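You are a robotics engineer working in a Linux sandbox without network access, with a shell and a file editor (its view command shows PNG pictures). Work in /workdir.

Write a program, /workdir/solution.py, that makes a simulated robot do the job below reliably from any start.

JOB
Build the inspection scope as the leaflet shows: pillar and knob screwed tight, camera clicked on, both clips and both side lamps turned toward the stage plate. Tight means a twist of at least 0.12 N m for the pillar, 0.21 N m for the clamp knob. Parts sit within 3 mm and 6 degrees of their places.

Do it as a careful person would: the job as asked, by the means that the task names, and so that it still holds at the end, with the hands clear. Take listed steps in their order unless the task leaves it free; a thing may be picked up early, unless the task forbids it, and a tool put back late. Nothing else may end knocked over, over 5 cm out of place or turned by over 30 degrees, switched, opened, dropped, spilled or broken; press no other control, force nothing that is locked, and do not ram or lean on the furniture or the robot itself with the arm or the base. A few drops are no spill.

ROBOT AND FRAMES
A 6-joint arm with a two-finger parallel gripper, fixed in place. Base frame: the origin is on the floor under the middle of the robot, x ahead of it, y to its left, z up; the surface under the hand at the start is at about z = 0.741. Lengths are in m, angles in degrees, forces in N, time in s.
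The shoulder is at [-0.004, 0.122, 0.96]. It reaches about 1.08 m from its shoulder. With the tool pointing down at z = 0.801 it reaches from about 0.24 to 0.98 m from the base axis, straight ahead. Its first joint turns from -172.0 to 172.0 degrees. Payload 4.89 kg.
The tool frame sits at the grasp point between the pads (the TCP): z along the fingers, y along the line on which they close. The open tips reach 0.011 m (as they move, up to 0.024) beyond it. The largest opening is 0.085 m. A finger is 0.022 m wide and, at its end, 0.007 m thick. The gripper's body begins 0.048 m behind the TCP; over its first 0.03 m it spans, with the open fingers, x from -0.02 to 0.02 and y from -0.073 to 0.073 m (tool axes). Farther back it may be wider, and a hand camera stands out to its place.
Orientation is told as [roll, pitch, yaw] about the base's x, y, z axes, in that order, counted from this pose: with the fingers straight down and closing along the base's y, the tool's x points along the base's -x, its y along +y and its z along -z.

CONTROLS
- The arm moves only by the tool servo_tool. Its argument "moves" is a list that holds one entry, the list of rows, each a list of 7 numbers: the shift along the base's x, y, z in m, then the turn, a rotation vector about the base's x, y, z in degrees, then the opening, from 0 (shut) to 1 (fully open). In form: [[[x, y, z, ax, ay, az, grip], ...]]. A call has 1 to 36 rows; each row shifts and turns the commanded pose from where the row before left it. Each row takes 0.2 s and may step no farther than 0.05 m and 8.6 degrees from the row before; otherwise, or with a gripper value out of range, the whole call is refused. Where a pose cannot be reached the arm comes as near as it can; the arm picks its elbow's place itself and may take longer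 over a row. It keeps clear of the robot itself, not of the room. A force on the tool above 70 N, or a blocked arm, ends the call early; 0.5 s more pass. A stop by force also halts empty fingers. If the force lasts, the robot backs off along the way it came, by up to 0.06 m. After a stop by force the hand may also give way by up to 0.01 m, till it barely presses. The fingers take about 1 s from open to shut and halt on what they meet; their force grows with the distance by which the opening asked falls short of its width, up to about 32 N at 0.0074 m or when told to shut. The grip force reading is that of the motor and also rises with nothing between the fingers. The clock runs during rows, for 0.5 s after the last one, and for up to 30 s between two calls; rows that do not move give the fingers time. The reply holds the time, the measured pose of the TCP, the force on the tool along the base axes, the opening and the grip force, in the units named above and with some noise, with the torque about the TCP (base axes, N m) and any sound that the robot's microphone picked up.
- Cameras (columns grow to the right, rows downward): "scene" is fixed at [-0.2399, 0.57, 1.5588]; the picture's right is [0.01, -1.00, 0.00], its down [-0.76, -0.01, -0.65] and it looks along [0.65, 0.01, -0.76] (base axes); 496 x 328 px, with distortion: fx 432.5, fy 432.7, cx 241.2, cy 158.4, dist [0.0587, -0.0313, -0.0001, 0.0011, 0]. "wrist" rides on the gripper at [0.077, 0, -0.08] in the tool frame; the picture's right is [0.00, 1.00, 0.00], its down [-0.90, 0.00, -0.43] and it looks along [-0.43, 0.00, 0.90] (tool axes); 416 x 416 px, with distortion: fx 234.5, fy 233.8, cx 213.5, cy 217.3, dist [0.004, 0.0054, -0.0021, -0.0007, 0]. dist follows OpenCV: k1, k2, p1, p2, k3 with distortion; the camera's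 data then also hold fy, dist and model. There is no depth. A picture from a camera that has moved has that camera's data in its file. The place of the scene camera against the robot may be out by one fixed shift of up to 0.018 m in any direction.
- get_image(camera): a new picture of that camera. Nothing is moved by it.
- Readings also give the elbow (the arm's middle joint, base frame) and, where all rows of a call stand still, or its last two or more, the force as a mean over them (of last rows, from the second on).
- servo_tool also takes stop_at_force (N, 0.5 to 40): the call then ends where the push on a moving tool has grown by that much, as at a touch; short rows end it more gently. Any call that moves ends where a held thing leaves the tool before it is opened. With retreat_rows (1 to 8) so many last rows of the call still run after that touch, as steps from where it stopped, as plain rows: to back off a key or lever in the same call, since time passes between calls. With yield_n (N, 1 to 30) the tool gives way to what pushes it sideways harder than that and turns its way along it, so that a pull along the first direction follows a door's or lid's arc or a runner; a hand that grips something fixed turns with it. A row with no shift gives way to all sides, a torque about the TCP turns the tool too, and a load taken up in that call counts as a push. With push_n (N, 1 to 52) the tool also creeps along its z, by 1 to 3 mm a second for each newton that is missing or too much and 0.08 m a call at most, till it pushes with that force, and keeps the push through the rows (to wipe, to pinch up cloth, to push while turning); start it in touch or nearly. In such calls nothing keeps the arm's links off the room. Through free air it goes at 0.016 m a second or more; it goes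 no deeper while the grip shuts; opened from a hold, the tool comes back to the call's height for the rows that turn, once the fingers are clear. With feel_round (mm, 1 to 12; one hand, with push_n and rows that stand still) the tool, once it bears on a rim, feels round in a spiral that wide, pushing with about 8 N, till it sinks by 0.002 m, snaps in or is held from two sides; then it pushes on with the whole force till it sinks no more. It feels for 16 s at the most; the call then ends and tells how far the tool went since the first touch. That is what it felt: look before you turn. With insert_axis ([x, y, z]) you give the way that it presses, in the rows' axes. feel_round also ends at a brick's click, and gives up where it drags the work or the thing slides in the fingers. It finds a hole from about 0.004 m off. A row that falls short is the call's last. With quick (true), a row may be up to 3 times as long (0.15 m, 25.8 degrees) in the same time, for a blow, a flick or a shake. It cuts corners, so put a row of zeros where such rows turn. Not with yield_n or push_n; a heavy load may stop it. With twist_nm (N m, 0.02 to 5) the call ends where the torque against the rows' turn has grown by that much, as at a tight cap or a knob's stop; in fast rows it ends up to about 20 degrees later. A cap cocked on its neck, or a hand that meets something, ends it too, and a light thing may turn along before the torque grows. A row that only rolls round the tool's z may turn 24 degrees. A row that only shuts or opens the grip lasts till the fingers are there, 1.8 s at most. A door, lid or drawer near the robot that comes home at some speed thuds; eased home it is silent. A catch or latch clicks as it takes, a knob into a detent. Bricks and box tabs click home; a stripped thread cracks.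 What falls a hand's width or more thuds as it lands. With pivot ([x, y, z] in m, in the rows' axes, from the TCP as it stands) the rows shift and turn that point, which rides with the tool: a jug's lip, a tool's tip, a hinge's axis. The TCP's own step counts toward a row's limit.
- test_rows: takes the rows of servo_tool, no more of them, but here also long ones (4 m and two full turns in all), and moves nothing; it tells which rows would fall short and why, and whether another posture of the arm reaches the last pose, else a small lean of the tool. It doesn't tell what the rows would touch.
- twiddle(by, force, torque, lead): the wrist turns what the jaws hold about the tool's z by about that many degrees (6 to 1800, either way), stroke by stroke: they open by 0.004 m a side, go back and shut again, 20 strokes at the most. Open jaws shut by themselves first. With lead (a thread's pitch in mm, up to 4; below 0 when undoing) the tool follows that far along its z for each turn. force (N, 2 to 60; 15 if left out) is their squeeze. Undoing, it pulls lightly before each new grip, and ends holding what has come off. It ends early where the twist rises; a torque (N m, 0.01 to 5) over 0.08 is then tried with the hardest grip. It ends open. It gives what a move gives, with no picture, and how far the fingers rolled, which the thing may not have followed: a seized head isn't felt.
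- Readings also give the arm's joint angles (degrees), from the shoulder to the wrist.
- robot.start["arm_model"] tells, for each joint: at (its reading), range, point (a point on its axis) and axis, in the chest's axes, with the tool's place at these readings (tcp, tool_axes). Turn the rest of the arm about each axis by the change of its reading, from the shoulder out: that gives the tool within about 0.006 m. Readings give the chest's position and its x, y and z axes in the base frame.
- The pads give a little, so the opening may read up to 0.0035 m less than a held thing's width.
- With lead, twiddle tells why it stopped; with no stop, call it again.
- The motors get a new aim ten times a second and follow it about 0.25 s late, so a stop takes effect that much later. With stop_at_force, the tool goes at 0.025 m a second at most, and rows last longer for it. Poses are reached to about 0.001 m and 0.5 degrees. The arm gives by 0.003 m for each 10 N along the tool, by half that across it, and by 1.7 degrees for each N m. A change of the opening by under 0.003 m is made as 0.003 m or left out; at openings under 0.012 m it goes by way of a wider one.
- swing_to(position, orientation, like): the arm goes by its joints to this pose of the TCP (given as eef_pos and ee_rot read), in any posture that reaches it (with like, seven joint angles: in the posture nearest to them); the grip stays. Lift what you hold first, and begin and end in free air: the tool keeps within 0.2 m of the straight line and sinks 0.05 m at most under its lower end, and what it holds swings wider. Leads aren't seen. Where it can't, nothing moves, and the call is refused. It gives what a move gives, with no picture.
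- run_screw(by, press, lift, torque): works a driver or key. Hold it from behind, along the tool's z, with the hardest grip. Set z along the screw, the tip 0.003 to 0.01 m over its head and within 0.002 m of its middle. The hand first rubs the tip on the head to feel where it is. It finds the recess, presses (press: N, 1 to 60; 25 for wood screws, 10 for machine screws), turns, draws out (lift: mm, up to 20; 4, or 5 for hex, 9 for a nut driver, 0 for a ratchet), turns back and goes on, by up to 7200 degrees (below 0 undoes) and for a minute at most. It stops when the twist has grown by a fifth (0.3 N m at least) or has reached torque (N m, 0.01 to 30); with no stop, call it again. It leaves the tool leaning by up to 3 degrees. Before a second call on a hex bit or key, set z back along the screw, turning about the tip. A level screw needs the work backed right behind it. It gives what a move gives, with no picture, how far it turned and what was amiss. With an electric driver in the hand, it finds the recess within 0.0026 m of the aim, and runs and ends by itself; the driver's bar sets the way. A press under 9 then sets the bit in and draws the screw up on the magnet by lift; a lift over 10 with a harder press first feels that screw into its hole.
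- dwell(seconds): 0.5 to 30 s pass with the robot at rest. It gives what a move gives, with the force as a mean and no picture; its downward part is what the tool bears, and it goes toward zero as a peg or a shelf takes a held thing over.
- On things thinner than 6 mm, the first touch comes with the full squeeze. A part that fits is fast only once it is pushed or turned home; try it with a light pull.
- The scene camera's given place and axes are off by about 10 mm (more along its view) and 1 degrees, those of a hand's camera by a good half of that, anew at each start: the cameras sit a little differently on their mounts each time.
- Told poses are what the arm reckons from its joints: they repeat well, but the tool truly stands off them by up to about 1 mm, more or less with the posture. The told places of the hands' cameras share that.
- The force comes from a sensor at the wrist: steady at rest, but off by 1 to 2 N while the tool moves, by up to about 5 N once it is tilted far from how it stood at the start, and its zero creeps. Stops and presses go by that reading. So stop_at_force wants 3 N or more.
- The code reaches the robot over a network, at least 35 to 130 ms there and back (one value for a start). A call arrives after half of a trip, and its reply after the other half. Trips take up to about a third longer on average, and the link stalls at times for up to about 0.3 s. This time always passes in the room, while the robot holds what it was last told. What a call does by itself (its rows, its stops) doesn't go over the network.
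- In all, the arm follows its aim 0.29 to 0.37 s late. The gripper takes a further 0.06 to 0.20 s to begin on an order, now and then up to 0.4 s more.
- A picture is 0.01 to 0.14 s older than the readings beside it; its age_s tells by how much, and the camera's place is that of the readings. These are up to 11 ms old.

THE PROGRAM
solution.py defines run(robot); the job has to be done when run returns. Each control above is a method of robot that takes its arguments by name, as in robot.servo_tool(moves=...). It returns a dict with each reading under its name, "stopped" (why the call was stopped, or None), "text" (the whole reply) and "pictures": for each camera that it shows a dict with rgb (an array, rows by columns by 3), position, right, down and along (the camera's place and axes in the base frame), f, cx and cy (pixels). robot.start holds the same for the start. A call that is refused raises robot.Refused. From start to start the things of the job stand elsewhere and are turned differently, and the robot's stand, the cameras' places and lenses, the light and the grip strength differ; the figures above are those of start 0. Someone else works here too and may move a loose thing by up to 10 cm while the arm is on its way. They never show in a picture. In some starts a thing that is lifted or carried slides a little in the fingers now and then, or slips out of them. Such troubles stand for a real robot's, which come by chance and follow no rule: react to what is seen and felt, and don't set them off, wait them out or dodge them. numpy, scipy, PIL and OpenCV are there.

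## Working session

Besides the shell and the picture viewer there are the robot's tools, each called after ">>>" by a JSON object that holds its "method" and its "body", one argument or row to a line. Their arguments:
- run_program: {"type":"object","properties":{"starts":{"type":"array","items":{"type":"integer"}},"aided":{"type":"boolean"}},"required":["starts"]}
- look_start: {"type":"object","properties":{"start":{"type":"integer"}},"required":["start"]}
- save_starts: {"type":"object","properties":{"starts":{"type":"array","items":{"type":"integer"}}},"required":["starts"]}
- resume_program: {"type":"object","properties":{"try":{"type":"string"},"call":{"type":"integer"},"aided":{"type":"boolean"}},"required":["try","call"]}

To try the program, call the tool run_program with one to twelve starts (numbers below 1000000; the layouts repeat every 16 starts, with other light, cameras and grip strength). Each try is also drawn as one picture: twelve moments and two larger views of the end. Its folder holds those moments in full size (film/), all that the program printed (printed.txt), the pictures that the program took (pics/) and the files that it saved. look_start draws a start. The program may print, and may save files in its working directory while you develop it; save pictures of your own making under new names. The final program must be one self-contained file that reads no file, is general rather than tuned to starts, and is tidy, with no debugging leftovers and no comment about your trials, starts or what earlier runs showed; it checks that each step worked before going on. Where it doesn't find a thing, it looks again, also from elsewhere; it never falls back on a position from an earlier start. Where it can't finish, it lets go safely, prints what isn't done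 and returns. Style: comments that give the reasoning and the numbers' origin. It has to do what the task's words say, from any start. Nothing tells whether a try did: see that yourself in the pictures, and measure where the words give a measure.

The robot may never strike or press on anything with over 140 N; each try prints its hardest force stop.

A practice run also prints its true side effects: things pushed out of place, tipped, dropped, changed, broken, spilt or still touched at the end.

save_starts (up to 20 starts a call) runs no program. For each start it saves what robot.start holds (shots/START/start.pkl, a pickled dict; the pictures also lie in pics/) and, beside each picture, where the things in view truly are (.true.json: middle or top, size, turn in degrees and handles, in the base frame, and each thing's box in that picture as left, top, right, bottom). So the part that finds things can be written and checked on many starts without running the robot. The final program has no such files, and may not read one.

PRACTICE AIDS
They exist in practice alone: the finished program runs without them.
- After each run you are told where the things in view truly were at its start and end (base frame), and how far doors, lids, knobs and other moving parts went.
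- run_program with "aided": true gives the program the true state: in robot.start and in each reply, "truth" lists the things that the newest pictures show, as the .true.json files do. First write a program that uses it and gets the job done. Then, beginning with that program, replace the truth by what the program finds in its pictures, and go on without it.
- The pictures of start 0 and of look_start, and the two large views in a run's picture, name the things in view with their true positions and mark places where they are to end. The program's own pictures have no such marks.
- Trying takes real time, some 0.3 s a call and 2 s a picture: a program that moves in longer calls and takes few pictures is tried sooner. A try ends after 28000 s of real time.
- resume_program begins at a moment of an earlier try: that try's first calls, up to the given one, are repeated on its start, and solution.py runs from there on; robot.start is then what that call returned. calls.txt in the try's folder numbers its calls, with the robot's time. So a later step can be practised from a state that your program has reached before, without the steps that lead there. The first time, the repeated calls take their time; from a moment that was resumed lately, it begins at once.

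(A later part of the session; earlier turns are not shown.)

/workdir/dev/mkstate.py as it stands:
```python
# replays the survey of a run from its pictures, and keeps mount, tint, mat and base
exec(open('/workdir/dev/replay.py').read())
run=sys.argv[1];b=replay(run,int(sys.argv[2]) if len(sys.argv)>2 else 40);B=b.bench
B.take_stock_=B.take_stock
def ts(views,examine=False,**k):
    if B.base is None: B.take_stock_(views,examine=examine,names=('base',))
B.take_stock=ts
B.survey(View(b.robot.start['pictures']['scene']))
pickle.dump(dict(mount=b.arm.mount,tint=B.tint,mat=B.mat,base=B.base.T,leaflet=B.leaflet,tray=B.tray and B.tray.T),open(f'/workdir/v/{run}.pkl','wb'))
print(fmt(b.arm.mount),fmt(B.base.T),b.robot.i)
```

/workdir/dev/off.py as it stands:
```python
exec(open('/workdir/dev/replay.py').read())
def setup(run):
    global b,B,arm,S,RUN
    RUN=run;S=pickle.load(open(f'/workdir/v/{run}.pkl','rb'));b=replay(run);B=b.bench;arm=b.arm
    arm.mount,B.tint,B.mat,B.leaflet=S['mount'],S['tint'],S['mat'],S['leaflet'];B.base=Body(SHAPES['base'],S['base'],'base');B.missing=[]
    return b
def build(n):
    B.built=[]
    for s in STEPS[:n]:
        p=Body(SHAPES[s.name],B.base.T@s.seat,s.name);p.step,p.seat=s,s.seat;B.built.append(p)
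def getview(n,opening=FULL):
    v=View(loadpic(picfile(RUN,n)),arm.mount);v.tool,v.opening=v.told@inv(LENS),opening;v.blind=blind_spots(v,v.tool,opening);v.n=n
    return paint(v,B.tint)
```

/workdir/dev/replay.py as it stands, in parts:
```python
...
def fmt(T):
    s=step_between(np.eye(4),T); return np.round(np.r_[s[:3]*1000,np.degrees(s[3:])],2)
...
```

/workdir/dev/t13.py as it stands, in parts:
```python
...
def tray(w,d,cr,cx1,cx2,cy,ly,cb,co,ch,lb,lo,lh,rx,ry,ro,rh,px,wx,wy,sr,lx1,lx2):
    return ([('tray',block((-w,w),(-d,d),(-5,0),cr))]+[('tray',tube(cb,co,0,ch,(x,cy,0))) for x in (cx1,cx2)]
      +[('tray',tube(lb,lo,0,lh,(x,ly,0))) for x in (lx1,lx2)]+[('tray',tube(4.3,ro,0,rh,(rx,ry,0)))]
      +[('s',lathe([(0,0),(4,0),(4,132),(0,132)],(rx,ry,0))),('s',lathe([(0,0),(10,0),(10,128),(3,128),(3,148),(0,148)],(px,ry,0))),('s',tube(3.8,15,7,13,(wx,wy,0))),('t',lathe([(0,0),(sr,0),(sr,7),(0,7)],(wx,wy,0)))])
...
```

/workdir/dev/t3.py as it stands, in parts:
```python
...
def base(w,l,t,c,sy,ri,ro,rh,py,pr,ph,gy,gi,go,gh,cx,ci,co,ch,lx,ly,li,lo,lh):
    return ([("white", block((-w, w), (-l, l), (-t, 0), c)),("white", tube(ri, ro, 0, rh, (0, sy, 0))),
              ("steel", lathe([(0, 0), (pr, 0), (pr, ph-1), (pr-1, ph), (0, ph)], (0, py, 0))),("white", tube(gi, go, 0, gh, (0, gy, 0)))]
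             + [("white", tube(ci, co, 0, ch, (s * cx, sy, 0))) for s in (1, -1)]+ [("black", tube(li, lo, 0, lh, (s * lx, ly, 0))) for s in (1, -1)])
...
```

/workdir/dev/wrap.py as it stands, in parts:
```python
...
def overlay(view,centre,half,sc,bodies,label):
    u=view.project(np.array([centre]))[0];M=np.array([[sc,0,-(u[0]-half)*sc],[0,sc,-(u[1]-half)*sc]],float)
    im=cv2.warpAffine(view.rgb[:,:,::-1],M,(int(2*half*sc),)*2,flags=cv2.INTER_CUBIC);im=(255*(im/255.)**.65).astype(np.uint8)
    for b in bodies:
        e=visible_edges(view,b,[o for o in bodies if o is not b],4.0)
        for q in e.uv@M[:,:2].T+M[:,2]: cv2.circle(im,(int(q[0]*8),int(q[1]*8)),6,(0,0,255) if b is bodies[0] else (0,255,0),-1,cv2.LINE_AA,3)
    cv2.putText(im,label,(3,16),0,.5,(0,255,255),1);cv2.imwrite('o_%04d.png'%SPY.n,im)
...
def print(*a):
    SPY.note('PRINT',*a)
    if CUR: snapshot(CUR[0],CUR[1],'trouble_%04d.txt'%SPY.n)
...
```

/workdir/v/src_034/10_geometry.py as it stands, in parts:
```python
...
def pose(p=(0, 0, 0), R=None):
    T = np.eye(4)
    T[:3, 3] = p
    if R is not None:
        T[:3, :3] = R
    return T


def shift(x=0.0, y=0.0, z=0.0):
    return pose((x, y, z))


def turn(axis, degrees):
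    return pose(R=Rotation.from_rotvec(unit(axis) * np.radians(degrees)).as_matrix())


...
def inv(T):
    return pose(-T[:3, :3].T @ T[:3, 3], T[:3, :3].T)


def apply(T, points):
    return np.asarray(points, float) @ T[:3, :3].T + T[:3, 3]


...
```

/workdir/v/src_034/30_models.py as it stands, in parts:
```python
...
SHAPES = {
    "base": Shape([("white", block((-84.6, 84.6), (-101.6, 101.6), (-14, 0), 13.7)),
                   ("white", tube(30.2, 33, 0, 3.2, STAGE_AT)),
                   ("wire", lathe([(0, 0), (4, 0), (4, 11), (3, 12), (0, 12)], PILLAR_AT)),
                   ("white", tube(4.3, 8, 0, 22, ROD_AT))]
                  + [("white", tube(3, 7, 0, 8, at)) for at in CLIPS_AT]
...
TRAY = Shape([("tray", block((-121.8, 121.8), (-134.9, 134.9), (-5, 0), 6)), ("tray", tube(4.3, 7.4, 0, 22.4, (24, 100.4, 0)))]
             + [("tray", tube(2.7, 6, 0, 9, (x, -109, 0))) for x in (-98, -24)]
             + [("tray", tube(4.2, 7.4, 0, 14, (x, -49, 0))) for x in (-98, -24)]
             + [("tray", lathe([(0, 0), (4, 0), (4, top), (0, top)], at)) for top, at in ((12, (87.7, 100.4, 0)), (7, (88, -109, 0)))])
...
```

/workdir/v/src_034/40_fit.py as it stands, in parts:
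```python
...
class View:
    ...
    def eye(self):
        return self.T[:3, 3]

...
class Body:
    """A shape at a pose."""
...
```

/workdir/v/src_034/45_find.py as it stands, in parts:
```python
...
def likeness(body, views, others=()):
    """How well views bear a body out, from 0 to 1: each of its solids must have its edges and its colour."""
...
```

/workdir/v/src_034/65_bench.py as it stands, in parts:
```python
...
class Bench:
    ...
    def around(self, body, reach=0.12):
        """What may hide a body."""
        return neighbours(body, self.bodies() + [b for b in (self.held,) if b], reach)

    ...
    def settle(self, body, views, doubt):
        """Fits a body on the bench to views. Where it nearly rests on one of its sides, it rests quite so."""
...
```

```bash
cd /workdir; cat src/65* src/55*
```

```text
# ---------------------------------------------------------------- what lies where

# The loose parts, the most telling first: what is found no longer passes for something else.
KIT = ("base", "pillar", "rod", "washer", "camera", "lens arm", "knob", "adapter", "ring lamp", "lens",
       "long sleeve", "plate", "short sleeve", "lamp", "lamp", "clip", "clip")
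ROUND = {"pillar", "rod", "plate", "long sleeve", "short sleeve", "washer", "knob", "lens", "adapter"}

# The sides that a part may have down: as it is laid out, and besides that after a fall.
LAID_OUT = {"clip": [(0.25, 0, -1), Y, -Y], "lamp": [Y, -Y], "adapter": [-Z, X], "rod": []}
FALLEN = {"pillar": [X], "rod": [X], "long sleeve": [X], "short sleeve": [X], "lens": [X, Z], "knob": [Z, X],
          "adapter": [Z], "camera": [X, Z], "clip": [(0.45, 0, 1)]}

# Likenesses: a part scores 0.4 to 0.8, a shiny one in a blurred picture down to 0.27. Other things
# score under 0.35, from close by mostly under 0.24, and a bare place under 0.17.
SURE, LIKELY, STILL_THERE, GONE = 0.5, 0.36, 0.25, 0.17


@functools.lru_cache(maxsize=None)
def rests_of(name, fallen):
    """A part's resting poses, each with the yaws that look different."""
    shape, rests = SHAPES[name], []
    for down in LAID_OUT.get(name, [-Z]) + FALLEN.get(name, []) * fallen:
        rest = shape.resting(down)
        round_trip = 360 if abs(rest[2, 2]) < 0.999 else 1 if name in ROUND else 90 if name == "camera" else 360
        rests.append((rest, range(0, round_trip, 10 if shape.radius > 0.06 else 15)))
    return rests


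class Bench:
    """Keeps track of the things on the bench."""
    OVERVIEW = ((0.40, -0.28), (0.17, -0.28), (-0.08, -0.28), (-0.32, -0.28), (-0.34, 0.04),
                (-0.12, -0.08), (0.12, -0.06), (0.33, 0.14), (0.38, -0.08))      # on the mat, round the leaflet

    def __init__(self, arm):
        self.arm = arm
        self.mat = self.leaflet = self.tint = None
        self.wall_margin = self.leaflet_margin = 0.045      # the fixed camera places things no better
        self.tray = self.base = self.held = None
        self.loose, self.built = [], []
        self.missing = [(name, None) for name in KIT]      # each with its last known place
        self.handled = set()                                # only what has been moved is likely to have fallen
        self.decoys = []                                    # places of things that only looked like parts
        self.close_views = []                               # of the body that was last examined
        self._terrain = self._ground = None, None

    # ------------------------------------------------------------ the map

    def bodies(self):
        return [b for b in (self.tray, self.base, *self.built, *self.loose) if b]

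    def around(self, body, reach=0.12):
        """What may hide a body."""
        return neighbours(body, self.bodies() + [b for b in (self.held,) if b], reach)

    def terrain(self, without=None):
        bodies = [Body(MAT, self.mat), Body(SURROUNDINGS, self.mat @ shift(x=-self.wall_margin))]
        bodies += [Body(LEAFLET_ROOM, self.leaflet @ shift(x, -self.leaflet_margin)) for x in (-self.leaflet_margin, self.leaflet_margin)]
        bodies += [b for b in self.bodies() if b is not without]
        unknown = max((SHAPES[name].corners[:, 2].max() + 0.01 for name, _ in self.missing), default=-1.0)
        key = unknown, np.array([b.T for b in bodies]).tobytes()
        if key != self._terrain[0]:
            self._terrain = key, Terrain(self.mat, bodies, unknown)
        return self._terrain[1]

    def ground(self):
        """The terrain of what a part may lie on."""
        bodies = [Body(MAT, self.mat)] + [Body(SLABS[b.name], b.T) for b in (self.tray, self.base) if b]
        key = np.array([b.T for b in bodies]).tobytes()
        if key != self._ground[0]:
            self._ground = key, Terrain(self.mat, bodies)
        return self._ground[1]

    def sunk(self, body):
        """How far a body reaches into the lowest ground under it."""
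        points = apply(body.T, body.shape.sparse)
        return (points[:, 2] - self.ground().above(points)).min() - points[:, 2].min()

    def ahead(self, point):
        """The tool pointing down at a point, with the roll joint in the middle of its range."""
        x, y, _ = point - self.arm.kinematics.foot
        return turn(Z, np.degrees(np.arctan2(y, x)) - 10) @ DOWN

    # ------------------------------------------------------------ looking

    def look(self, target, distance, **how):
        view = self.arm.look(target, distance, self.terrain(), **how)
        return self.checked(view) if self.tint is not None else view

    def looks(self, targets, distance, spin=0, **how):
        """Views of those of the targets that the arm can look at."""
        views = []
        for target in targets:
            try:
                views.append(self.look(target, distance, **{"like": turn(Z, spin) @ self.ahead(target), **how}))
            except NoWay:
                continue
        return views

    def checked(self, view):
        """Paints a new view, and doubts whatever it ought to show and doesn't. Something unknown may
        be in the way, so each viewpoint may raise a doubt only once."""
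        paint(view, self.tint)
        if self.held:
            self.held.T = view.tool @ self.arm.in_hand
        for body in [b for b in (self.base, *self.loose) if b]:
            if (np.linalg.norm(view.eye - body.middle) > min(0.6, 16 * body.shape.radius)
                    or any(np.linalg.norm(view.eye - eye) < 0.02 for eye in body.unseen_from)):
                continue
            points, others = apply(body.T, body.shape.sparse[::4]), self.around(body)
            shown = view.shows(view.project(points)) & (apply(inv(view.T), points)[:, 2] > 0.03)
            for other in self.around(body, 0.6):
                shown[shown] = ~other.hides(view.eye, points[shown])
            if shown.mean() > 0.6:
                probe = Body(body.shape, body.T)
                fit(probe, [view], others, spread_about(pose(body.middle), body, 2, 3), reaches=(4, 2))
                if likeness(probe, [view], others) < GONE:
                    body.doubted = True
                    body.unseen_from.append(view.eye)
        return view

    def overview(self):
        targets = [apply(self.mat, (x, y, 0)) for x, y in self.OVERVIEW]
        return self.looks(targets, 0.33, like=self.mat @ turn(Z, 90) @ DOWN, where=(0, -0.25), size=0.2)

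    # ------------------------------------------------------------ the first survey

    def survey(self, scene):
        """Finds the mat in the fixed camera's view, then everything on it with the hand camera."""
        paint(scene, mat_tint([scene]))
        mat, _ = find_rectangle([scene], "teal", ["wood"], MAT_SIZE, shift(z=MAT_LEVEL), 1.4, 0.005, np.arange(180))
        self.mat = mat @ turn(Z, 180 * (mat[:3, 1] @ (mat[:3, 3] - self.arm.kinematics.foot) < 0))
        self.find_leaflet([scene], self.mat @ shift(-0.02, 0.15), 0.06)
        while self.wall_margin > 0 and not self.arm.is_free(self.terrain()):      # the arm can't be in the wall
            self.wall_margin -= 0.01
        views = self.overview()
        pads = view_of_pads(views)
        self.remount(rough_mount(pads), views)
        self.tint = mat_tint(views)
        for view in views:
            paint(view, self.tint)
        self.find_mat(views)
        self.find_leaflet(views, self.leaflet, 0.03)
        self.wall_margin, self.leaflet_margin = 0.006, 0.004
        self.find_tray(views)
        self.take_stock(views)
        if self.base is None:
            self.recover("base")
        more = []
        for spin, lean, way in ((0, 30, -90), (-70, 35, 180), (-120, 0, 0), (0, 25, 90), (70, 35, 0), (120, 0, 0)):
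            ahead = self.ahead(self.base.middle)
            like = turn(turn(Z, way)[:3, :3] @ -ahead[:3, 0], lean) @ turn(Z, spin) @ ahead
            more += self.looks([self.base.T[:3, 3]], 0.24, like=like, where=(0, -0.25), size=0.15)
        self.remount(fine_mount(self.arm.mount, pads, views + more, self.base, self.around(self.base)), views + more)
        self.base.T = aligned(self.base.T, Z)
        self.mat[2, 3] = self.leaflet[2, 3] = (self.base.T[2, 3] - 0.014 + MAT_LEVEL) / 2
        self.find_mat(views)
        self.find_tray(views + more)
        for body in self.loose:
            self.settle(body, showing(body, views + more), 0.006)
        self.take_stock(views + more)
        self.take_stock(views + more, examine=True)

    def remount(self, mount, views):
        self.arm.mount = mount
        for view in views:
            view.T = view.told @ mount
            view.blind = blind_spots(view, view.tool, view.opening)

    def find_mat(self, views):
        self.mat, _ = find_rectangle(views, "teal", ["wood"], MAT_SIZE, self.mat, 0.48, 0.002, np.arange(-3, 3.1, 0.25))

    def find_leaflet(self, views, about, reach):
        tries = [Body(LEAFLET, about @ shift(x, y)) for x in (-reach, 0, reach) for y in (-0.7 * reach, 0, 0.7 * reach)]
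        weight = spread((reach / MM, reach / MM, 1), (0.5, 0.5, 10))
        self.leaflet = max(tries, key=lambda b: fit(b, views, weight=weight, reaches=(14, 8, 4, 2))).T

    def find_tray(self, views):
        T, share = find_rectangle(views, "tray", ["wood", "teal"], TRAY_SIZE, self.mat @ shift(z=0.005), 0.5, 0.003,
                                  np.arange(-90, 90, 1.5))
        if share > 0.5:
            tries = [Body(TRAY, T @ turn(Z, yaw), "tray") for yaw in (0, 180)]
            for body in tries:
                fit(body, showing(body, views, 6), self.loose, spread((5, 5, 0.5), (0.1, 0.1, 2)), reaches=(5, 3, 2))
            self.tray = max(tries, key=lambda b: likeness(b, showing(b, views, 6), self.loose))

    # ------------------------------------------------------------ finding parts

    def finder(self, views, fallen):
        finder = Finder(views, self.mat)
        finder.explain(Body(LEAFLET_ROOM, self.leaflet))
        for body in self.bodies():
            finder.explain(body, slab=body is self.tray or body is self.base and fallen)
        return finder

    def take_stock(self, views, examine=False, fallen=False, names=KIT):
        """Searches views for the missing parts. Finds count if they are sure, or else after a close look."""
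        finder, ground = self.finder(views, fallen), self.ground()
        for entry in [entry for entry in self.missing if entry[0] in names]:
            name, shape = entry[0], SHAPES[entry[0]]
            rests = rests_of(name, fallen)
            found = finder.find(name, shape, rests, ground, 10 if name in ("clip", "rod") else 4) if rests else []
            for body in found:
                seen = showing(body, views)
                if name == "rod":                               # any long edge looks like it, but goes on past its ends
                    body.likeness += 0.1 - 0.8 * max(likeness(Body(shape, body.T @ shift(z=z)), seen) for z in (-0.1, 0.1))
                elif examine and seen and shape.radius < 0.05 and body.likeness < SURE:
                    self.rescan(body, seen, fallen)             # with its shadow, colour places a small part poorly
            if name in ON_TRAY and self.tray:
                home = Body(shape, self.tray.T @ pose(np.array(ON_TRAY[name]) * MM), name)
                self.settle(home, showing(home, views), 0.003)
                home.likeness += 0.23                           # its holder speaks for it
                found.append(home)
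            found = sorted((b for b in found if all(np.linalg.norm(b.middle - place) > 0.025 for place in self.decoys)),
                           key=lambda b: -b.likeness)
            if examine:
                found = [b for b in found[:8] if b.likeness > GONE + 0.05]
                for body in found:
                    if self.examine(body, fallen) and body.likeness > LIKELY:
                        found = [body]
                        break
            best = max(found, key=lambda b: b.likeness, default=None)
            if best and best.likeness > (STILL_THERE if examine else SURE):
                self.missing = [e for e in self.missing if e is not entry]
                self.add(best)
                finder.explain(best)

    def add(self, body):
        if body.name == "base":
            self.base = body
            for part in self.built:
                part.T = body.T @ part.seat
        else:
            self.loose.append(body)

    def lose(self, body):
        """Strikes a part from the map; it has to be searched for."""
        self.loose = [b for b in self.loose if b is not body]
        self.base = None if body is self.base else self.base
        self.missing.append((body.name, body.middle))
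        self.handled.add(body.name)

    def dismiss(self, body):
        """Strikes off a body that can't be taken, if it may well be something else. Tells whether it did."""
        if body.likeness < LIKELY + 0.05:
            self.decoys.append(body.middle)
            self.lose(body)
        return body not in self.loose

    def recover(self, name):
        """Searches for a missing part: round its last place, all over, then closely by strips from two sides."""
        count = sum(n == name for n, _ in self.missing)
        near = next(place for n, place in self.missing if n == name)
        sweeps = [self.overview]
        if near is not None:
            middle = np.r_[near[:2], self.mat[2, 3]]
            ring = [middle + self.mat[:3, :3] @ (x, y, 0) for x, y in ((0, 0), (0.09, 0.05), (0, -0.1), (-0.09, 0.05))]
            sweeps.insert(0, lambda: self.looks(ring, 0.25, size=0.06))
        for spin, y in itertools.product((0, 90), (-0.27, -0.11, 0.05, 0.21)):
            strip = [apply(self.mat, (x * np.sign(np.sin(20 * y)), y, 0)) for x in np.linspace(-0.42, 0.42, 6)]
            sweeps.append(functools.partial(self.looks, [p for p in strip if self.terrain().above(p) > -0.17], 0.2, spin, size=0.05))
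        for k, sweep in enumerate(sweeps):
            views = sweep()
            if views:
                self.take_stock(views, examine=True, fallen=name in self.handled or k > 1, names=[name])
            if sum(n == name for n, _ in self.missing) < count:
                return
        raise Hopeless(f"the {name} is nowhere to be seen")

    def update(self):
        """Looks into every doubt, and finds whatever is missing."""
        for _ in range(40):
            doubted = next((b for b in (self.base, *self.loose) if b and b.doubted), None)
            if self.missing:
                self.recover(min(self.missing, key=lambda entry: KIT.index(entry[0]))[0])
            elif doubted is None:
                return
            elif not self.examine(doubted):
                self.lose(doubted)

    def settle(self, body, views, doubt):
        """Fits a body on the bench to views. Where it nearly rests on one of its sides, it rests quite so."""
        if not views:
            return 0.0
        riders = self.built if body.name == "base" else []
        for part in riders:
            part.T = body.T @ part.seat
        others = [b for b in self.around(body) if b not in riders]
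        weight = spread_about(pose(body.middle), body, (4, 4, 1.2), (5, 5, 10))
        fit(body, views, others, weight, reaches=reaches_for(body, views, doubt), riders=riders)
        body.likeness = likeness(body, views, others + riders)
        free, lying = (body.likeness, body.T), tilt_of(body.T) > 3
        rest = body.shape.resting(-body.T[2, :3]) if lying else np.eye(4)
        if tilt_of(body.T @ inv(rest)) < 15 and (body.name != "rod" or tilt_of(body.T) > 45):      # it leans in its holder
            level = aligned(body.T @ inv(rest), Z, apply(rest, body.shape.middle)) @ rest
            weight = spread_about(pose(body.middle), body, (4, 4, 1.2), (0.4, 0.4, 10) if lying else (0.05, 0.05, 10))
            fit(body, views, others, weight, level, (3, 2, 2), riders)
            body.likeness = likeness(body, views, others + riders)
            if lying and not riders and body.likeness < free[0] - 0.05:      # it leans on something
                body.likeness, body.T = free
        if body.name != "base":                             # a part upside down can pass for a sunken upright one
            body.likeness *= 1 - 0.5 * ramp(self.sunk(body), 5 * MM, 10 * MM)
        return body.likeness

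    def examine(self, body, fallen=False):
        """Looks closely at a body from two sides, or four if it is hard to make out, and fits it. Tells
        whether it is really there."""
        distance, size = 0.125 + body.shape.radius, body.shape.radius + 0.01 + 0.12 * (body.name == "base")
        views = []
        for _ in range(2):
            count = len(views)
            for right in (-0.3, 0.3):
                views += self.looks([body.middle], distance, like=None if views else self.ahead(body.middle),
                                    where=(right, -0.25), apart=views, size=size)
            if len(views) > count and self.settle(body, views, 0.006) < SURE + 0.05 and body.name != "base":
                self.rescan(body, views, fallen or body.name in self.handled)
            if not GONE < body.likeness < SURE + 0.03:
                break
        body.doubted, self.close_views = False, views
        return body.likeness > STILL_THERE

    def rescan(self, body, views, fallen):
        """Tries all the ways in which a part may lie at about its place, and keeps the best."""
        ground, place = self.ground(), pose(body.middle)
        poses = [ground.carrying(body.shape, place @ turn(Z, yaw) @ rest) for rest, yaws in rests_of(body.name, fallen)
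                 for yaw in np.arange(0, yaws.stop, 8)]
        best = body.likeness, body.T
        for T in scan(body.shape, poses, lattice(X, Y, 0.016, 0.0016), views, 6):
            body.T = T
            best = max(best, (self.settle(body, views, 0.003) - 0.02, body.T), key=lambda pair: pair[0])
        body.likeness, body.T = best


# ---------------------------------------------------------------- what is in the way

class Terrain:
    """The height of all that stands on the bench, on a millimetre grid in the mat's frame, and the
    same with everything grown by margins. What is clear of it stays clear when lifted straight up.
    unknown: the height of things not yet found, which may be anywhere on the bench."""
    LOW, SIZE = np.array([-0.62, -0.46]), (900, 1200)
    MARGINS = (1, 3, 7, 15, 25)

    def __init__(self, mat, bodies, unknown=-1.0):
        self.back = inv(mat)
        tri = np.concatenate([apply(self.back @ b.T, b.shape.triangles) for b in bodies])
        tri = tri[np.cross(tri[:, 1] - tri[:, 0], tri[:, 2] - tri[:, 0])[:, 2] > 1e-10]
        tops = tri[:, :, 2].max(1)
        cells = np.round((tri[:, :, :2] - self.LOW) / MM * 16).astype(np.int32)
        height = np.full(self.SIZE, -MAT_THICKNESS, np.float32)
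        for i in np.argsort(tops):
            cv2.fillConvexPoly(height, cells[i], float(tops[i]), shift=4)
        self.known = height.copy()
        height[60:860] = np.maximum(height[60:860], unknown)
        self.maps = {0: height}
        for margin in range(1, self.MARGINS[-1] + 1):       # crosses and squares by turns grow it roundly
            height = cv2.dilate(height, cv2.getStructuringElement((cv2.MORPH_RECT, cv2.MORPH_CROSS)[margin % 2], (3, 3)))
            if margin in self.MARGINS:
                self.maps[margin] = height
        # The lowest place for the middle of a link: a ball of 46 mm, and 10 mm to spare.
        r2 = 0.053 ** 2 - ((np.indices((23, 23)) - 11) ** 2).sum(0) * (5 * MM) ** 2
        self.for_links = ndimage.grey_dilation(self.maps[3][::5, ::5], footprint=r2 > 0,
                                               structure=np.sqrt(np.maximum(r2, 0)), mode="nearest")

    def _above(self, points, heights, pitch):
        p = apply(self.back, points)
        column = np.clip((p[..., 0] - self.LOW[0]) / pitch + 0.5, 0, heights.shape[1] - 1).astype(int)
        row = np.clip((p[..., 1] - self.LOW[1]) / pitch + 0.5, 0, heights.shape[0] - 1).astype(int)
        return p[..., 2] - heights[row, column]

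    def above(self, points, margin=0):
        """How high points are over what lies within margin mm of them."""
        return self._above(points, self.maps[margin], MM)

    def carrying(self, shape, T):
        """The pose T of a shape, raised or lowered onto the ground that lies under most of it."""
        points = apply(T, shape.skin[::3])
        return moved(T, Z * (np.median(points[:, 2] - self.above(points)) - apply(T, shape.corners)[:, 2].min()))

    def link_gap(self, balls):
        return self._above(balls, self.for_links, 5 * MM).min(-1)

    def clears(self, T, points, margin, height):
        """For each pose, whether its points keep margin mm to the side and height mm over everything."""
        return self.above(spread_out(T, points), margin).min(1) > height * MM

    def peril(self, points):
        """The price of carrying a part through points. One that falls rolls some 20 mm and bounces on
        by 0.6 of its height, and the table ends 35 mm in front of the mat."""
        _, y, height = np.maximum(apply(self.back, points) + Y * (MAT_SIZE[1] / 2 + 0.035), MM).T
        return (np.exp(-y / (0.02 + 0.6 * height)) + height / 2).sum()

    def in_sight(self, eye, target, near):
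        """Whether nothing stands between the eye and the last stretch, near, before the target."""
        ray = target + unit(eye - target) * np.arange(near, np.linalg.norm(eye - target), 3 * MM)[:, None]
        return bool(self._above(ray, self.known, MM).min(initial=1) > 0)
```

```bash
cd /workdir; cat dev/replay.py | head -80; time python dev/mkstate.py 034_start75; ls runs/034_start75/pics | grep png | tail -30
```

```text
# offline replay of a run's wrist pictures; exec this, then B=replay('024_start26')
import glob,json,pickle,sys,time,os
exec(''.join(open(f).read() for f in sorted(glob.glob('/workdir/src/*.py'))))
np.set_printoptions(precision=2, suppress=True, linewidth=200)
def fmt(T):
    s=step_between(np.eye(4),T); return np.round(np.r_[s[:3]*1000,np.degrees(s[3:])],2)
def loadpic(f):
    p=json.load(open(f));p['rgb']=cv2.imread(f[:-4]+'png')[:,:,::-1].copy();p['position']=np.array(p['position']);return p
class Replay:
    class Refused(Exception): pass
    def __init__(s,run):
        k=int(run.split('start')[1])%16;s.start=pickle.load(open(f'/workdir/shots/{k}/start.pkl','rb'));d=f'/workdir/runs/{run}/pics/'
        s.start['pictures']={c:loadpic(d+f'000_{c}.json') for c in('scene','wrist')}
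        s.files=sorted(glob.glob(d+'*_wrist.json'),key=lambda f:int(os.path.basename(f).split('_')[0]))[1:];s.i=0
        s.off=np.zeros(3);s.start['eef_pos']=(View(s.start['pictures']['wrist']).T@inv(LENS))[:3,3]
def replay(run,limit=None):
    R=Replay(run);b=Builder(R);arm=b.arm
    def look(target,distance,terrain,**k):
        if R.i>=(limit or len(R.files)): raise NoWay('no more')
        # the next recorded picture, if it looks at about the target
        p=loadpic(R.files[R.i]);p['position']=p['position']-R.off;v=View(p,arm.mount);v.file=R.files[R.i]
        v.tool,v.opening=v.told@inv(LENS),FULL;v.blind=blind_spots(v,v.tool,v.opening)
        c=apply(inv(v.T),target)
        if np.abs(c[:2]/c[2]).max()>0.8 or c[2]<0: raise NoWay('elsewhere')
        R.i+=1;b.views.append(v);return v
    b.views=[];arm.look=look;return b
def overlay(view,centre,half,sc,bodies,label=''):
    u=view.project(np.array([centre]))[0];M=np.array([[sc,0,-(u[0]-half)*sc],[0,sc,-(u[1]-half)*sc]],float)
    im=cv2.warpAffine(view.rgb[:,:,::-1],M,(int(2*half*sc),)*2,flags=cv2.INTER_CUBIC);im=(255*(im/255.)**.65).astype(np.uint8)
    for b in bodies:
        e=visible_edges(view,b,[o for o in bodies if o is not b],4.0)
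        for q in e.uv@M[:,:2].T+M[:,2]: cv2.circle(im,(int(q[0]*8),int(q[1]*8)),6,(0,0,255) if b is bodies[0] else (0,255,0),-1,cv2.LINE_AA,3)
    cv2.putText(im,label,(3,16),0,.5,(0,255,255),1);return im
def load_state(path,robot=None):
    import io,zlib,base64
    sh={'robot':robot,'TRAY':TRAY,**{'s'+k:v for k,v in SHAPES.items()},**{'step%d'%i:s for i,s in enumerate(STEPS)}}
    class Uk(pickle.Unpickler):
        def persistent_load(s,k): return sh.get(k)
        def find_class(s,m,n): return globals()[n] if n in('Builder','Arm','Bench','Hand','Body','Kinematics','Grasp','Step') else super().find_class(m,n)
    b,i,n=Uk(io.BytesIO(zlib.decompress(base64.b64decode(open(path).read().split()[1])))).load();B=b.bench
    B._ground=None,None;B.__dict__.setdefault('decoys',[])
    for p in B.bodies()+[B.held]*bool(B.held): p.__dict__.setdefault('unseen_from',[]);p.__dict__.setdefault('misses',0)
    return b,i
class Mover:
    class Refused(Exception): pass
    def __init__(s): s.g=1
    def servo_tool(s,moves,**k):
        T=s.arm.aim
        return {'stopped':None,'text':'','eef_pos':T[:3,3],'ee_rot':Rotation.from_matrix((T@DOWN)[:3,:3]).as_euler('xyz',degrees=True),'gripper_width':s.w}
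def picfile(run,n):
    calls=[int(l.split()[0]) for l in open(f'/workdir/runs/{run}/calls.txt') if 'get_image' in l]
    files=sorted(glob.glob(f'/workdir/runs/{run}/pics/*_wrist.json'),key=lambda f:int(os.path.basename(f).split('_')[0]))[1:]
    assert len(calls)==len(files),(len(calls),len(files))
    return files[calls.index(n)]
[3.61 0.69 5.2  0.4  0.29 0.16] [411.66 622.21 754.89   0.    -0.   -39.48] 15
154_wrist.png
160_wrist.png
163_wrist.png
165_wrist.png
167_wrist.png
169_wrist.png
171_wrist.png
173_wrist.png
175_wrist.png
178_wrist.png
180_wrist.png
182_wrist.png
184_wrist.png
186_wrist.png
191_wrist.png
200_wrist.png
202_wrist.png
205_wrist.png
207_wrist.png
209_wrist.png
211_wrist.png
213_wrist.png
216_wrist.png
218_wrist.png
221_wrist.png
227_wrist.png
230_wrist.png
236_wrist.png
238_wrist.png
240_wrist.png
real	0m8.860s
user	0m14.796s
sys	0m0.285s
```

```bash
cd /workdir; cat src/50* src/60*
```

```text
# ---------------------------------------------------------------- the hand and the arm

FULL = 0.0853                        # the opening that the fingers read when wide open
DOWN = pose(R=np.diag([-1.0, 1.0, -1.0]))      # the tool at roll = pitch = yaw = 0
LENS = shift(0.077, 0, -0.080) @ turn(Y, -25.54) @ turn(Z, 90)      # the hand camera, in the tool's frame


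def tip_reach(opening):
    """How far the tips stand beyond the TCP: each finger swings on a link of 57.5 mm, which
    gives the stated 11 mm when open and 24 mm when shut."""
    return 0.011 - 0.044 + np.sqrt(0.0575 ** 2 - (0.037 - (FULL - opening) / 2) ** 2)


class Box:
    def __init__(self, T, half):
        self.T, self.half = T, np.asarray(half, float)
        self.corners = apply(T, self.half * (np.indices((2, 2, 2)).reshape(3, -1).T * 2 - 1))

    def distance(self, points):
        """Distance to the box, below zero inside it."""
        q = np.abs((points - self.T[:3, 3]) @ self.T[:3, :3]) - self.half
        return np.linalg.norm(np.maximum(q, 0), axis=-1) + np.minimum(q.max(-1), 0)

    def wire(self, pitch):
        """Points along the box's edges."""
        c = self.corners
        return np.concatenate([np.linspace(c[i], c[i + k], 2 + int(np.linalg.norm(c[i] - c[i + k]) / pitch))
                               for k in (1, 2, 4) for i in range(8) if not i & k])

    def shell(self, pitch):
        """Points on the box's faces."""
        axes = [np.linspace(-h, h, 2 + int(2 * h / pitch)) for h in self.half]
        grid = np.stack(np.meshgrid(*axes), -1).reshape(-1, 3)
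        return apply(self.T, grid[(np.abs(grid) > self.half - 1e-9).any(1)])


def link(a, b, width, thickness):
    """A box from a to b, which are (y, z) in the tool's frame, in mm; its width lies along x."""
    a, b = np.array([0.0, *a]), np.array([0.0, *b])
    along = unit(b - a)
    return Box(pose((a + b) / 2 * MM, np.c_[X, np.cross(along, X), along]),
               np.array([width, thickness, np.linalg.norm(b - a)]) / 2 * MM)


@functools.lru_cache(maxsize=None)
def hand_boxes(tenths):
    """The hand's +y half at an opening in tenths of a mm, as measured in pictures of it: pad,
    finger back, knuckle, outer link, inner link, palm; then the camera and its strut."""
    h, tip = tenths / 20, tip_reach(tenths * 1e-4) / MM
    elbow = (54 + 0.26 * h, -62 - 0.62 * h)
    return [link((h + 3.3, tip - 37.5), (h + 3.3, tip), 22, 6.6),
            link((h + 8, tip - 42), (h + 8, tip - 4), 16, 9),
            link((h + 14.5, tip - 54), (h + 14.5, tip - 37.5), 29, 25),
            link((h + 21, tip - 42), elbow, 29, 19),
            link((13.2, -80), (h + 7.6, tip - 41), 39, 13),
            link((0, -110), (0, -62), 38, 76),
            Box(LENS @ shift(z=-0.013), (0.017, 0.017, 0.016)),
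            Box(shift(0.052, 0, -0.115) @ turn(Y, -28), (0.025, 0.008, 0.007))]


@functools.lru_cache(maxsize=None)
def hand_points(millimetres):
    """Points on the fingers, and on the rest of the hand, at an opening."""
    boxes = hand_boxes(10 * millimetres)
    fingers = np.concatenate([p for b in boxes[:2] for p in (b.wire(3 * MM), b.shell(7 * MM))])
    rest = np.concatenate([b.shell(8 * MM) for b in boxes[2:6]])
    camera = np.concatenate([b.shell(8 * MM) for b in boxes[6:]])
    return np.r_[fingers, fingers * (1, -1, 1)], np.r_[rest, rest * (1, -1, 1), camera]


def blind_spots(view, tool, opening):
    """The pixels that the fingers and their links cover."""
    mask = np.zeros(view.rgb.shape[:2], np.uint8)
    for box in hand_boxes(round(opening * 1e4))[:6]:
        for side in (1, -1):
            c = apply(inv(view.T) @ tool, box.wire(0.01) * (1, side, 1))
            uv = view.pixels(c[c[:, 2] > 0.02])
            cv2.fillConvexPoly(mask, cv2.convexHull(np.round(uv).astype(np.int32)), 1)
    return cv2.dilate(mask, np.ones((5, 5), np.uint8)) > 0


class Kinematics:
    """The arm's inverse kinematics, in the posture that it starts in (elbow up, wrist down).
    The lengths are taken from the start's arm_model."""

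    def __init__(self, start):
        m = start["arm_model"]
        p, axis = np.array(m["point"]), np.array(m["axis"])
        self.foot = np.array(start["chest position"]) + p[0]
        left = axis[1]

        def across(v):
            return np.linalg.norm(v - left * (v @ left))

        self.upper, self.fore = across(p[3] - p[1]), across(p[4] - p[3])
        self.side = (p[5] - p[0]) @ left
        self.knuckle = abs((p[6] - p[5]) @ axis[5])
        self.hand = (np.array(m["tcp"]) - p[5]) @ np.array(m["tool_axes"][2])

    def solve(self, T):
        """For tool poses (n, 4, 4): the elbow's bend, the second wrist joint and the roll joint in
        degrees (the bend is 0 out of reach), and points along the links with their radii."""
        tool = T[:, :3, 2]
        wrist = T[:, :3, 3] - self.hand * tool
        w = wrist - self.foot
        q1 = np.arctan2(w[:, 1], w[:, 0]) - np.arcsin(self.side / np.maximum(np.hypot(w[:, 0], w[:, 1]), 0.14))
        out = np.c_[np.cos(q1), np.sin(q1), 0 * q1]
        left = np.cross(Z, out)
        ahead = unit(np.cross(tool, left))
        second = wrist - self.knuckle * ahead
        u, z = ((second - self.foot) * out).sum(1), second[:, 2] - self.foot[2]
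        bend = np.arccos(np.clip((u * u + z * z - self.upper ** 2 - self.fore ** 2)
                                 / (2 * self.upper * self.fore), -1, 1))
        q2 = np.arctan2(u, z) - np.arctan2(self.fore * np.sin(bend), self.upper + self.fore * np.cos(bend))
        elbow = self.foot + self.upper * (np.sin(q2)[:, None] * out + np.cos(q2)[:, None] * Z)
        first = second - self.side * left
        roll = np.arctan2((T[:, :3, 1] * ahead).sum(1), -(T[:, :3, 0] * ahead).sum(1))
        swing = np.arccos(np.clip((tool * left).sum(1), -1, 1))
        # Housings as strings of balls; their lengths and radii are those seen in the pictures.
        links = ((elbow - 0.02 * left, elbow + 0.16 * left, 0.062, 4), (elbow, first, 0.044, 11),
                 (first - 0.012 * left, second, 0.046, 6), (second - 0.025 * ahead, wrist, 0.046, 5),
                 (wrist - 0.025 * tool, wrist + (self.hand - 0.138) * tool, 0.043, 7))
        balls = np.concatenate([np.linspace(a, b, n, axis=1) for a, b, _, n in links], 1)
        radii = np.concatenate([np.full(n, r) for _, _, r, n in links])
        return np.degrees(bend), np.degrees(swing), np.degrees(roll), balls, radii

    def coordinates(self, T):
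        """A pose as azimuth, radius, height, lean (two numbers) and spin. Going straight in these
        goes round the robot, and the spin is counted so that the roll joint never has to wrap."""
        x, y, _ = T[:3, 3] - self.foot
        azimuth = np.arctan2(y, x)
        local = turn(Z, -np.degrees(azimuth)) @ T
        upright = aligned(local, -Z)
        lean = Rotation.from_matrix(local[:3, :3] @ upright[:3, :3].T).as_rotvec()
        roll = self.solve(T[None])[2][0]
        spin = wrap(yaw_of(upright @ DOWN) + roll) - roll
        return np.array([azimuth, np.hypot(x, y), T[2, 3], lean[0], lean[1], np.radians(spin)])

    def poses(self, c):
        about = Rotation.from_rotvec
        R = about(c[:, :1] * Z) * about(np.c_[c[:, 3:5], 0 * c[:, 0]]) * about(c[:, 5:] * Z)
        p = np.c_[self.foot[:2] + c[:, 1:2] * np.c_[np.cos(c[:, 0]), np.sin(c[:, 0])], c[:, 2]]
        return poses_of(p, R.as_matrix() @ DOWN[:3, :3])

    def strain(self, T, terrain):
        """0 for easy poses, more near the arm's limits, and infinite where it can't go or where a
        link would touch the room, the hand camera or the fingers."""
        bend, swing, roll, balls, radii = self.solve(T)
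        gap = terrain.link_gap(balls)
        hand = spread_out(T, np.array([LENS[:3, 3], (0, 0.05, -0.06), (0, -0.05, -0.06), (0, 0, 0)]))
        own = (np.linalg.norm(hand[:, :, None] - balls[:, None, :20], axis=3) - radii[:20]).min((1, 2))
        sideways = np.abs(swing - 90)
        possible = (bend > 14) & (bend < 150) & (sideways < 66) & (np.abs(roll) < 170) & (gap > 0) & (own > 0.045)
        near = (np.maximum(35 - bend, 0) / 15 + np.maximum(sideways - 45, 0) / 15
                + np.maximum(np.abs(roll) - 155, 0) / 15 + np.maximum(0.02 - gap, 0) / 0.02)
        return np.where(possible, near, np.inf)


# ---------------------------------------------------------------- moving and looking

class Trouble(Exception):
    """Something did not go as planned; the step at hand has to look again."""


class NoWay(Trouble):
    """The arm can't get there; it has not moved."""


class Hopeless(Exception):
    """The job can't go on."""


def told_pose(reading):
    return pose(reading["eef_pos"], Rotation.from_euler("xyz", reading["ee_rot"], degrees=True).as_matrix()) @ DOWN


def orientations():
    """Tool orientations to choose viewpoints from: all spins, leaning by up to 40 degrees."""
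    leans = [np.eye(4)] + [turn(turn(Z, a)[:3, 0], lean) for lean in (20, 40) for a in range(0, 360, 45)]
    return np.array([(lean @ turn(Z, spin) @ DOWN)[:3, :3] for lean in leans for spin in range(0, 360, 20)])


STRIDE = 0.046, 8.2           # a row's longest step and turn, just under what the robot takes


class Arm:
    ORIENTATIONS = orientations()

    def __init__(self, robot):
        self.robot, self.reading = robot, robot.start
        self.kinematics = Kinematics(robot.start)
        self.aim = self.tool                  # the commanded pose, from which rows go on
        self.asked = FULL                     # the commanded opening
        self.load = np.zeros((0, 3))          # points of what is held, in the tool's frame
        self.in_hand = None                   # its pose in that frame
        self.mount = np.eye(4)                # how the hand camera sits, against its told place
        self.offsets = []                     # told camera places against those that follow from the tool's
        self.chance = np.random.default_rng(0)

    @property
    def tool(self):
        return told_pose(self.reading)

    @property
    def opening(self):
        return self.reading["gripper_width"]

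    def picture(self):
        """A view from the hand camera. Its told places stand off the tool's by a small fixed shift."""
        picture = dict(self.robot.get_image(camera="wrist")["pictures"]["wrist"])
        self.offsets.append(picture["position"] - (self.tool @ LENS)[:3, 3])
        picture["position"] = picture["position"] - np.median(self.offsets, axis=0)
        view = View(picture, self.mount)
        view.tool, view.opening = view.told @ inv(LENS), self.opening
        view.blind = blind_spots(view, view.tool, view.opening)
        return view

    def took(self, reading):
        """Notes the reply of a control that leaves the tool at a place of its own finding."""
        self.reading = reading
        self.aim = self.tool
        return reading

    def follow(self, poses, rest=0, **options):
        """Sends the tool through poses, one a row, and then rests for some rows. Gives the reason
        for an early stop, or None."""
        poses = list(poses)
        poses += (poses[-1:] or [self.aim]) * rest
        grip = float(np.clip(self.asked / FULL, 0, 1))
        size = -(-len(poses) // -(-len(poses) // 36))       # even shares, 36 rows at the most
        for first in range(0, len(poses), size):
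            rows, before = [], self.aim
            for T in poses[first:first + size]:
                spin = Rotation.from_matrix(T[:3, :3] @ self.aim[:3, :3].T).as_rotvec(degrees=True)
                rows.append([*map(float, T[:3, 3] - self.aim[:3, 3]), *map(float, spin), grip])
                self.aim = T
            try:
                self.reading = self.robot.servo_tool(moves=[rows], **options)
            except self.robot.Refused as refusal:
                self.aim = before
                raise Trouble(str(refusal)) from None
            if self.reading["stopped"]:
                self.aim = self.tool
                return self.reading["stopped"]
        return None

    def line(self, goal, step=0.015, rest=0, **options):
        """Goes straight to a pose, step metres a row."""
        start, way = self.aim, goal[:3, 3] - self.aim[:3, 3]
        spin = Rotation.from_matrix(goal[:3, :3] @ start[:3, :3].T).as_rotvec()
        rows = max(1, int(np.ceil(max(np.linalg.norm(way) / step, np.linalg.norm(spin) / min(0.14, step / 0.15)))))
        t = np.arange(1, rows + 1)[:, None] / rows
        return self.follow(poses_of(start[:3, 3] + t * way, Rotation.from_rotvec(t * spin).as_matrix() @ start[:3, :3]),
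                           rest, **options)

    def recentre(self):
        """The joints stick and slip by some 0.5 mm, and a stop leaves the aim uncertain. Counting half
        of the gap between tool and aim as lasting removes a steady error without chasing the chance one."""
        self.aim = twisted(self.aim, step_between(self.aim, self.tool) / 2)

    def feel(self):
        """The force on the tool and the torque about the TCP, after rows that stood still."""
        return np.r_[self.reading.get("mean force", self.reading["wrist_force"]), self.reading["wrist_torque"]]

    def heard(self, sound):
        return any(line.startswith("heard") and sound in line for line in self.reading["text"].splitlines())

    def grip(self, opening, rest=1):
        self.asked = min(opening, FULL)
        return self.follow([], 1 + rest)

    def _legs(self, a, b):
        """Lists of corners for ways from a to b, the plainest first: straight; aslant, which keeps a
        load low; up, over and down, drawn in toward the robot where the reach asks for it; then ways by chance."""
        up = np.array([0, 0, 1.0, 0, 0, 0])
        yield [a, b]
        for rise in (0.015, 0.03, 0.05) * bool(len(self.load)):
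            yield [a, a + up * rise, b + up * rise, b]
        for draw_in in (0, 0.04, 0.1, 0.2):
            for rise in (0, 0.02, 0.05, 0.09, 0.14, 0.2, 0.28):
                a2, b2 = a.copy(), b.copy()
                for c in (a2, b2):
                    c[1:3] = min(c[1], max(a[1], b[1]) - draw_in), max(a[2], b[2]) + rise
                yield [a, a2, b2, b]
        for _ in range(500):
            a2, b2 = (c + up * self.chance.uniform(0, 0.2) for c in (a, b))
            vias = [c + (d - c) * self.chance.uniform(0, 0.6, 6) + self.chance.normal(0, (0.1, 0.06, 0.03, 0.2, 0.2, 0.2))
                    for c, d in ((a2, b2), (b2, a2))]
            for c in vias:
                c[2] = max(c[2], self.chance.uniform(0.9, 1.15))
            yield [a, a2, *vias, b2, b]

    def _varied(self, corners):
        """The corners of a way, with one of the inner ones moved, dropped or added by chance."""
        corners, k = list(corners), self.chance.integers(1, len(corners))
        kind = self.chance.integers(3) if k < len(corners) - 1 else 0
        near = corners[k] if kind else corners[k - 1] + (corners[k] - corners[k - 1]) * self.chance.uniform(0, 1)
        step = self.chance.normal(0, (0.15, 0.08, 0.05, 0.2, 0.2, 0.5)) * (self.chance.uniform(size=6) < 0.5)
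        corners[k:k + (kind > 0)] = [near + step * self.chance.uniform(0.2, 1.5)] if kind < 2 else []
        return corners

    def _rows(self, corners, step, degrees):
        """Poses along the legs, easing in and out so that the lagging arm does not cut the corners."""
        rows = []
        for a, b in zip(corners, corners[1:]):
            probe = self.kinematics.poses(np.linspace(a, b, 11))
            size = 10 * max(np.linalg.norm(np.diff(probe[:, :3, 3], axis=0), axis=1).max() / step,
                            turn_between(probe[1:], probe[:-1]).max() / degrees)
            if size > 1e-3:
                t = np.linspace(0, 1, 3 + int(1.5 * size))[1:, None]
                rows.append(a + (b - a) * (t - 0.5 * np.sin(2 * np.pi * t) / (2 * np.pi)))
        return self.kinematics.poses(np.concatenate(rows or [corners[-1][None]]))

    def _passable(self, corners, terrain, points, growth):
        T = self._rows(corners, 0.018, 6)
        ends = self.kinematics.poses(np.array([corners[0], corners[-1]]))
        away = np.min([np.linalg.norm(T[:, :2, 3] - e[:2, 3], axis=1) + 0.15 * np.radians(turn_between(T, e))
                       for e in ends], axis=0)
        possible = np.isfinite(self.kinematics.strain(T, terrain))
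        leaving = np.linalg.norm(T[:, :3, 3] - ends[0, :3, 3], axis=1) + away < 0.02      # it may start at a limit
        if not (possible | leaving).all() or np.abs(np.diff(self.kinematics.solve(T)[2])).max(initial=0) > 30:
            return False
        leaving |= (away < MM) & (T[:, 2, 3] >= ends[0, 2, 3]) & (np.linalg.norm(T[:, :2, 3] - ends[0, :2, 3], axis=1) < MM)
        # Going straight up is always free. The margin grows with the sideways travel from either end.
        level = np.searchsorted(terrain.MARGINS, growth * away / MM)
        return all(terrain.clears(T[(level == k) & ~leaving], points, margin, margin).all()
                   for k, margin in enumerate((0,) + terrain.MARGINS))

    def is_free(self, terrain):
        points = np.concatenate(hand_points(round(self.opening / MM)))
        return np.isfinite(self.kinematics.strain(self.aim[None], terrain))[0] and terrain.clears(self.aim[None], points, 15, 15)[0]

    def _price(self, corners, terrain):
        """The price of a way for the load, and for the arm."""
        T = self._rows(corners, *STRIDE)
        return (terrain.peril(spread_out(T, self.load.mean(0)[None])[:, 0])
                + 0.15 * np.minimum(self.kinematics.strain(T, terrain), 3).sum())

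    def route(self, goal, terrain, refinements=0):
        """Rows that take the hand and its load to a pose, clear of everything; None if none are found.
        refinements: how many small changes are tried, to keep the load low and away from the table's
        edge. They creep up to the margins, so for them the margins grow twice as fast."""
        fingers, rest = hand_points(round(self.opening / MM))
        points, growth = np.r_[fingers[::3], rest[::2], self.load], 0.6 if refinements else 0.3
        ways = self._legs(self.kinematics.coordinates(self.aim), self.kinematics.coordinates(goal))
        way = next((corners for corners in ways if self._passable(corners, terrain, points, growth)), None)
        if way is None:
            return self.route(goal, terrain) if refinements else None
        least = refinements and self._price(way, terrain)
        for _ in range(refinements):
            other = self._varied(way)
            price = self._price(other, terrain)
            if price < 0.98 * least and self._passable(other, terrain, points, growth):
                way, least = other, price
        return self._rows(way, *STRIDE)

    def travel(self, goal, terrain, exact=True):
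        rows = self.route(goal, terrain, 1200 if len(self.load) else 0)
        if rows is None:
            raise NoWay("no free way for the arm")
        stop = self.follow(rows, rest=2)
        if stop:
            raise Trouble(stop)
        if np.linalg.norm(self.tool[:3, 3] - goal[:3, 3]) > 5 * MM or turn_between(self.tool, goal) > 3:
            self.aim = self.tool
            if exact:
                raise Trouble("the arm fell short")

    def look(self, target, distance, terrain, like=None, where=(0.0, -0.2), apart=(), size=0.03):
        """Takes a view of a target from about a distance, the tool oriented about like a given pose.
        where: the target's place in the picture (tangents right and down); apart: views to
        differ from; size: the target's radius, within which nothing counts as hiding it."""
        like = self.aim if like is None else like
        R = np.r_[like[None, :3, :3], self.ORIENTATIONS]
        options = [(ray, further, cost + 4 * (further - 1)) for further in (1, 1.25, 1.6, 2.1)
                   for ray, cost in ((where, 0), ((0.45, -0.3), 0.7), ((-0.45, -0.3), 0.7), ((0, -0.6), 0.7), ((0, 0.1), 0.7))]
        sights = np.concatenate([R @ LENS[:3, :3] @ unit([*ray, 1]) for ray, _, _ in options])
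        further, cost = (np.repeat([o[k] for o in options], len(R)) for k in (1, 2))
        R = np.tile(R, (len(options), 1, 1))
        eyes = target - sights * (distance * further)[:, None]
        T = poses_of(eyes - R @ LENS[:3, 3], R)
        cost = cost + turn_between(T, like) / 25 + self.kinematics.strain(T, terrain)
        cost += np.maximum(0.5 + sights[:, 2], 0) * 20                    # no flatter than 30 degrees
        for view in apart:
            cost += np.maximum(40 - np.degrees(np.arccos(np.clip(sights @ unit(target - view.eye), -1, 1))), 0) / 5
        points = np.concatenate([*hand_points(round(self.opening / MM)), self.load])[::2]
        tries = 0
        for i in np.argsort(cost)[:np.isfinite(cost).sum()]:
            if terrain.in_sight(eyes[i], target, size) and terrain.clears(T[i:i + 1], points, 15, 20)[0]:
                if self.route(T[i], terrain) is not None:
                    self.travel(T[i], terrain, exact=False)
                    return self.picture()
                tries += 1
                if tries > 3:
                    break
        raise NoWay("no place to look from")
```

```bash
cd /workdir; cat > dev/t60.py <<'E'
exec(open('/workdir/dev/off.py').read())
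setup('034_start75');build(1)
B.tray=Body(TRAY,S['tray'],'tray');B.wall_margin,B.leaflet_margin=.006,.004
ims=[]
v=[getview(n) for n in (204,206,208,181,183,179)]
rod=Body(SHAPES['rod'],np.eye(4),'rod')
best=None
for yaw in range(0,360,5):
  for dz in (0,.004):
    T=pose((.528,.615,.746+dz))@turn(Z,yaw)@turn(Y,90)@shift(z=-.066)
    rod.T=T;l=likeness(rod,v[:5],B.around(rod))
    if not best or l>best[0]: best=l,T,yaw
print(best[0],best[2]);rod.T=best[1];print(B.settle(rod,v[:5],.006),fmt(rod.T),rod.middle,rod.T[:3,2])
print('in base frame',apply(inv(B.base.T)@rod.T,[(0,0,0),(0,0,.132)])*1000)
print('tray in base',fmt(inv(B.base.T)@B.tray.T))
pickle.dump(rod.T,open('/workdir/v/rod75.pkl','wb'))
ims=[overlay(w,rod.middle,110,2,[rod]+B.around(rod),str(w.n)) for w in v]
cv2.imwrite('/workdir/v/a.png',np.vstack([np.hstack(ims[:3]),np.hstack(ims[3:])]))
E
python dev/t60.py
```

```text
0.3353401447025564 65
0.41056473523289133 [499.75 554.72 745.43 -32.02  94.71  69.05] [0.53 0.61 0.74] [ 0.44  0.9  -0.03]
in base frame [[110.9    3.92  -9.46]
 [ 79.94 132.17 -13.52]]
tray in base [229.34 -59.04  -8.73  -0.09  -0.06  -5.52]
```

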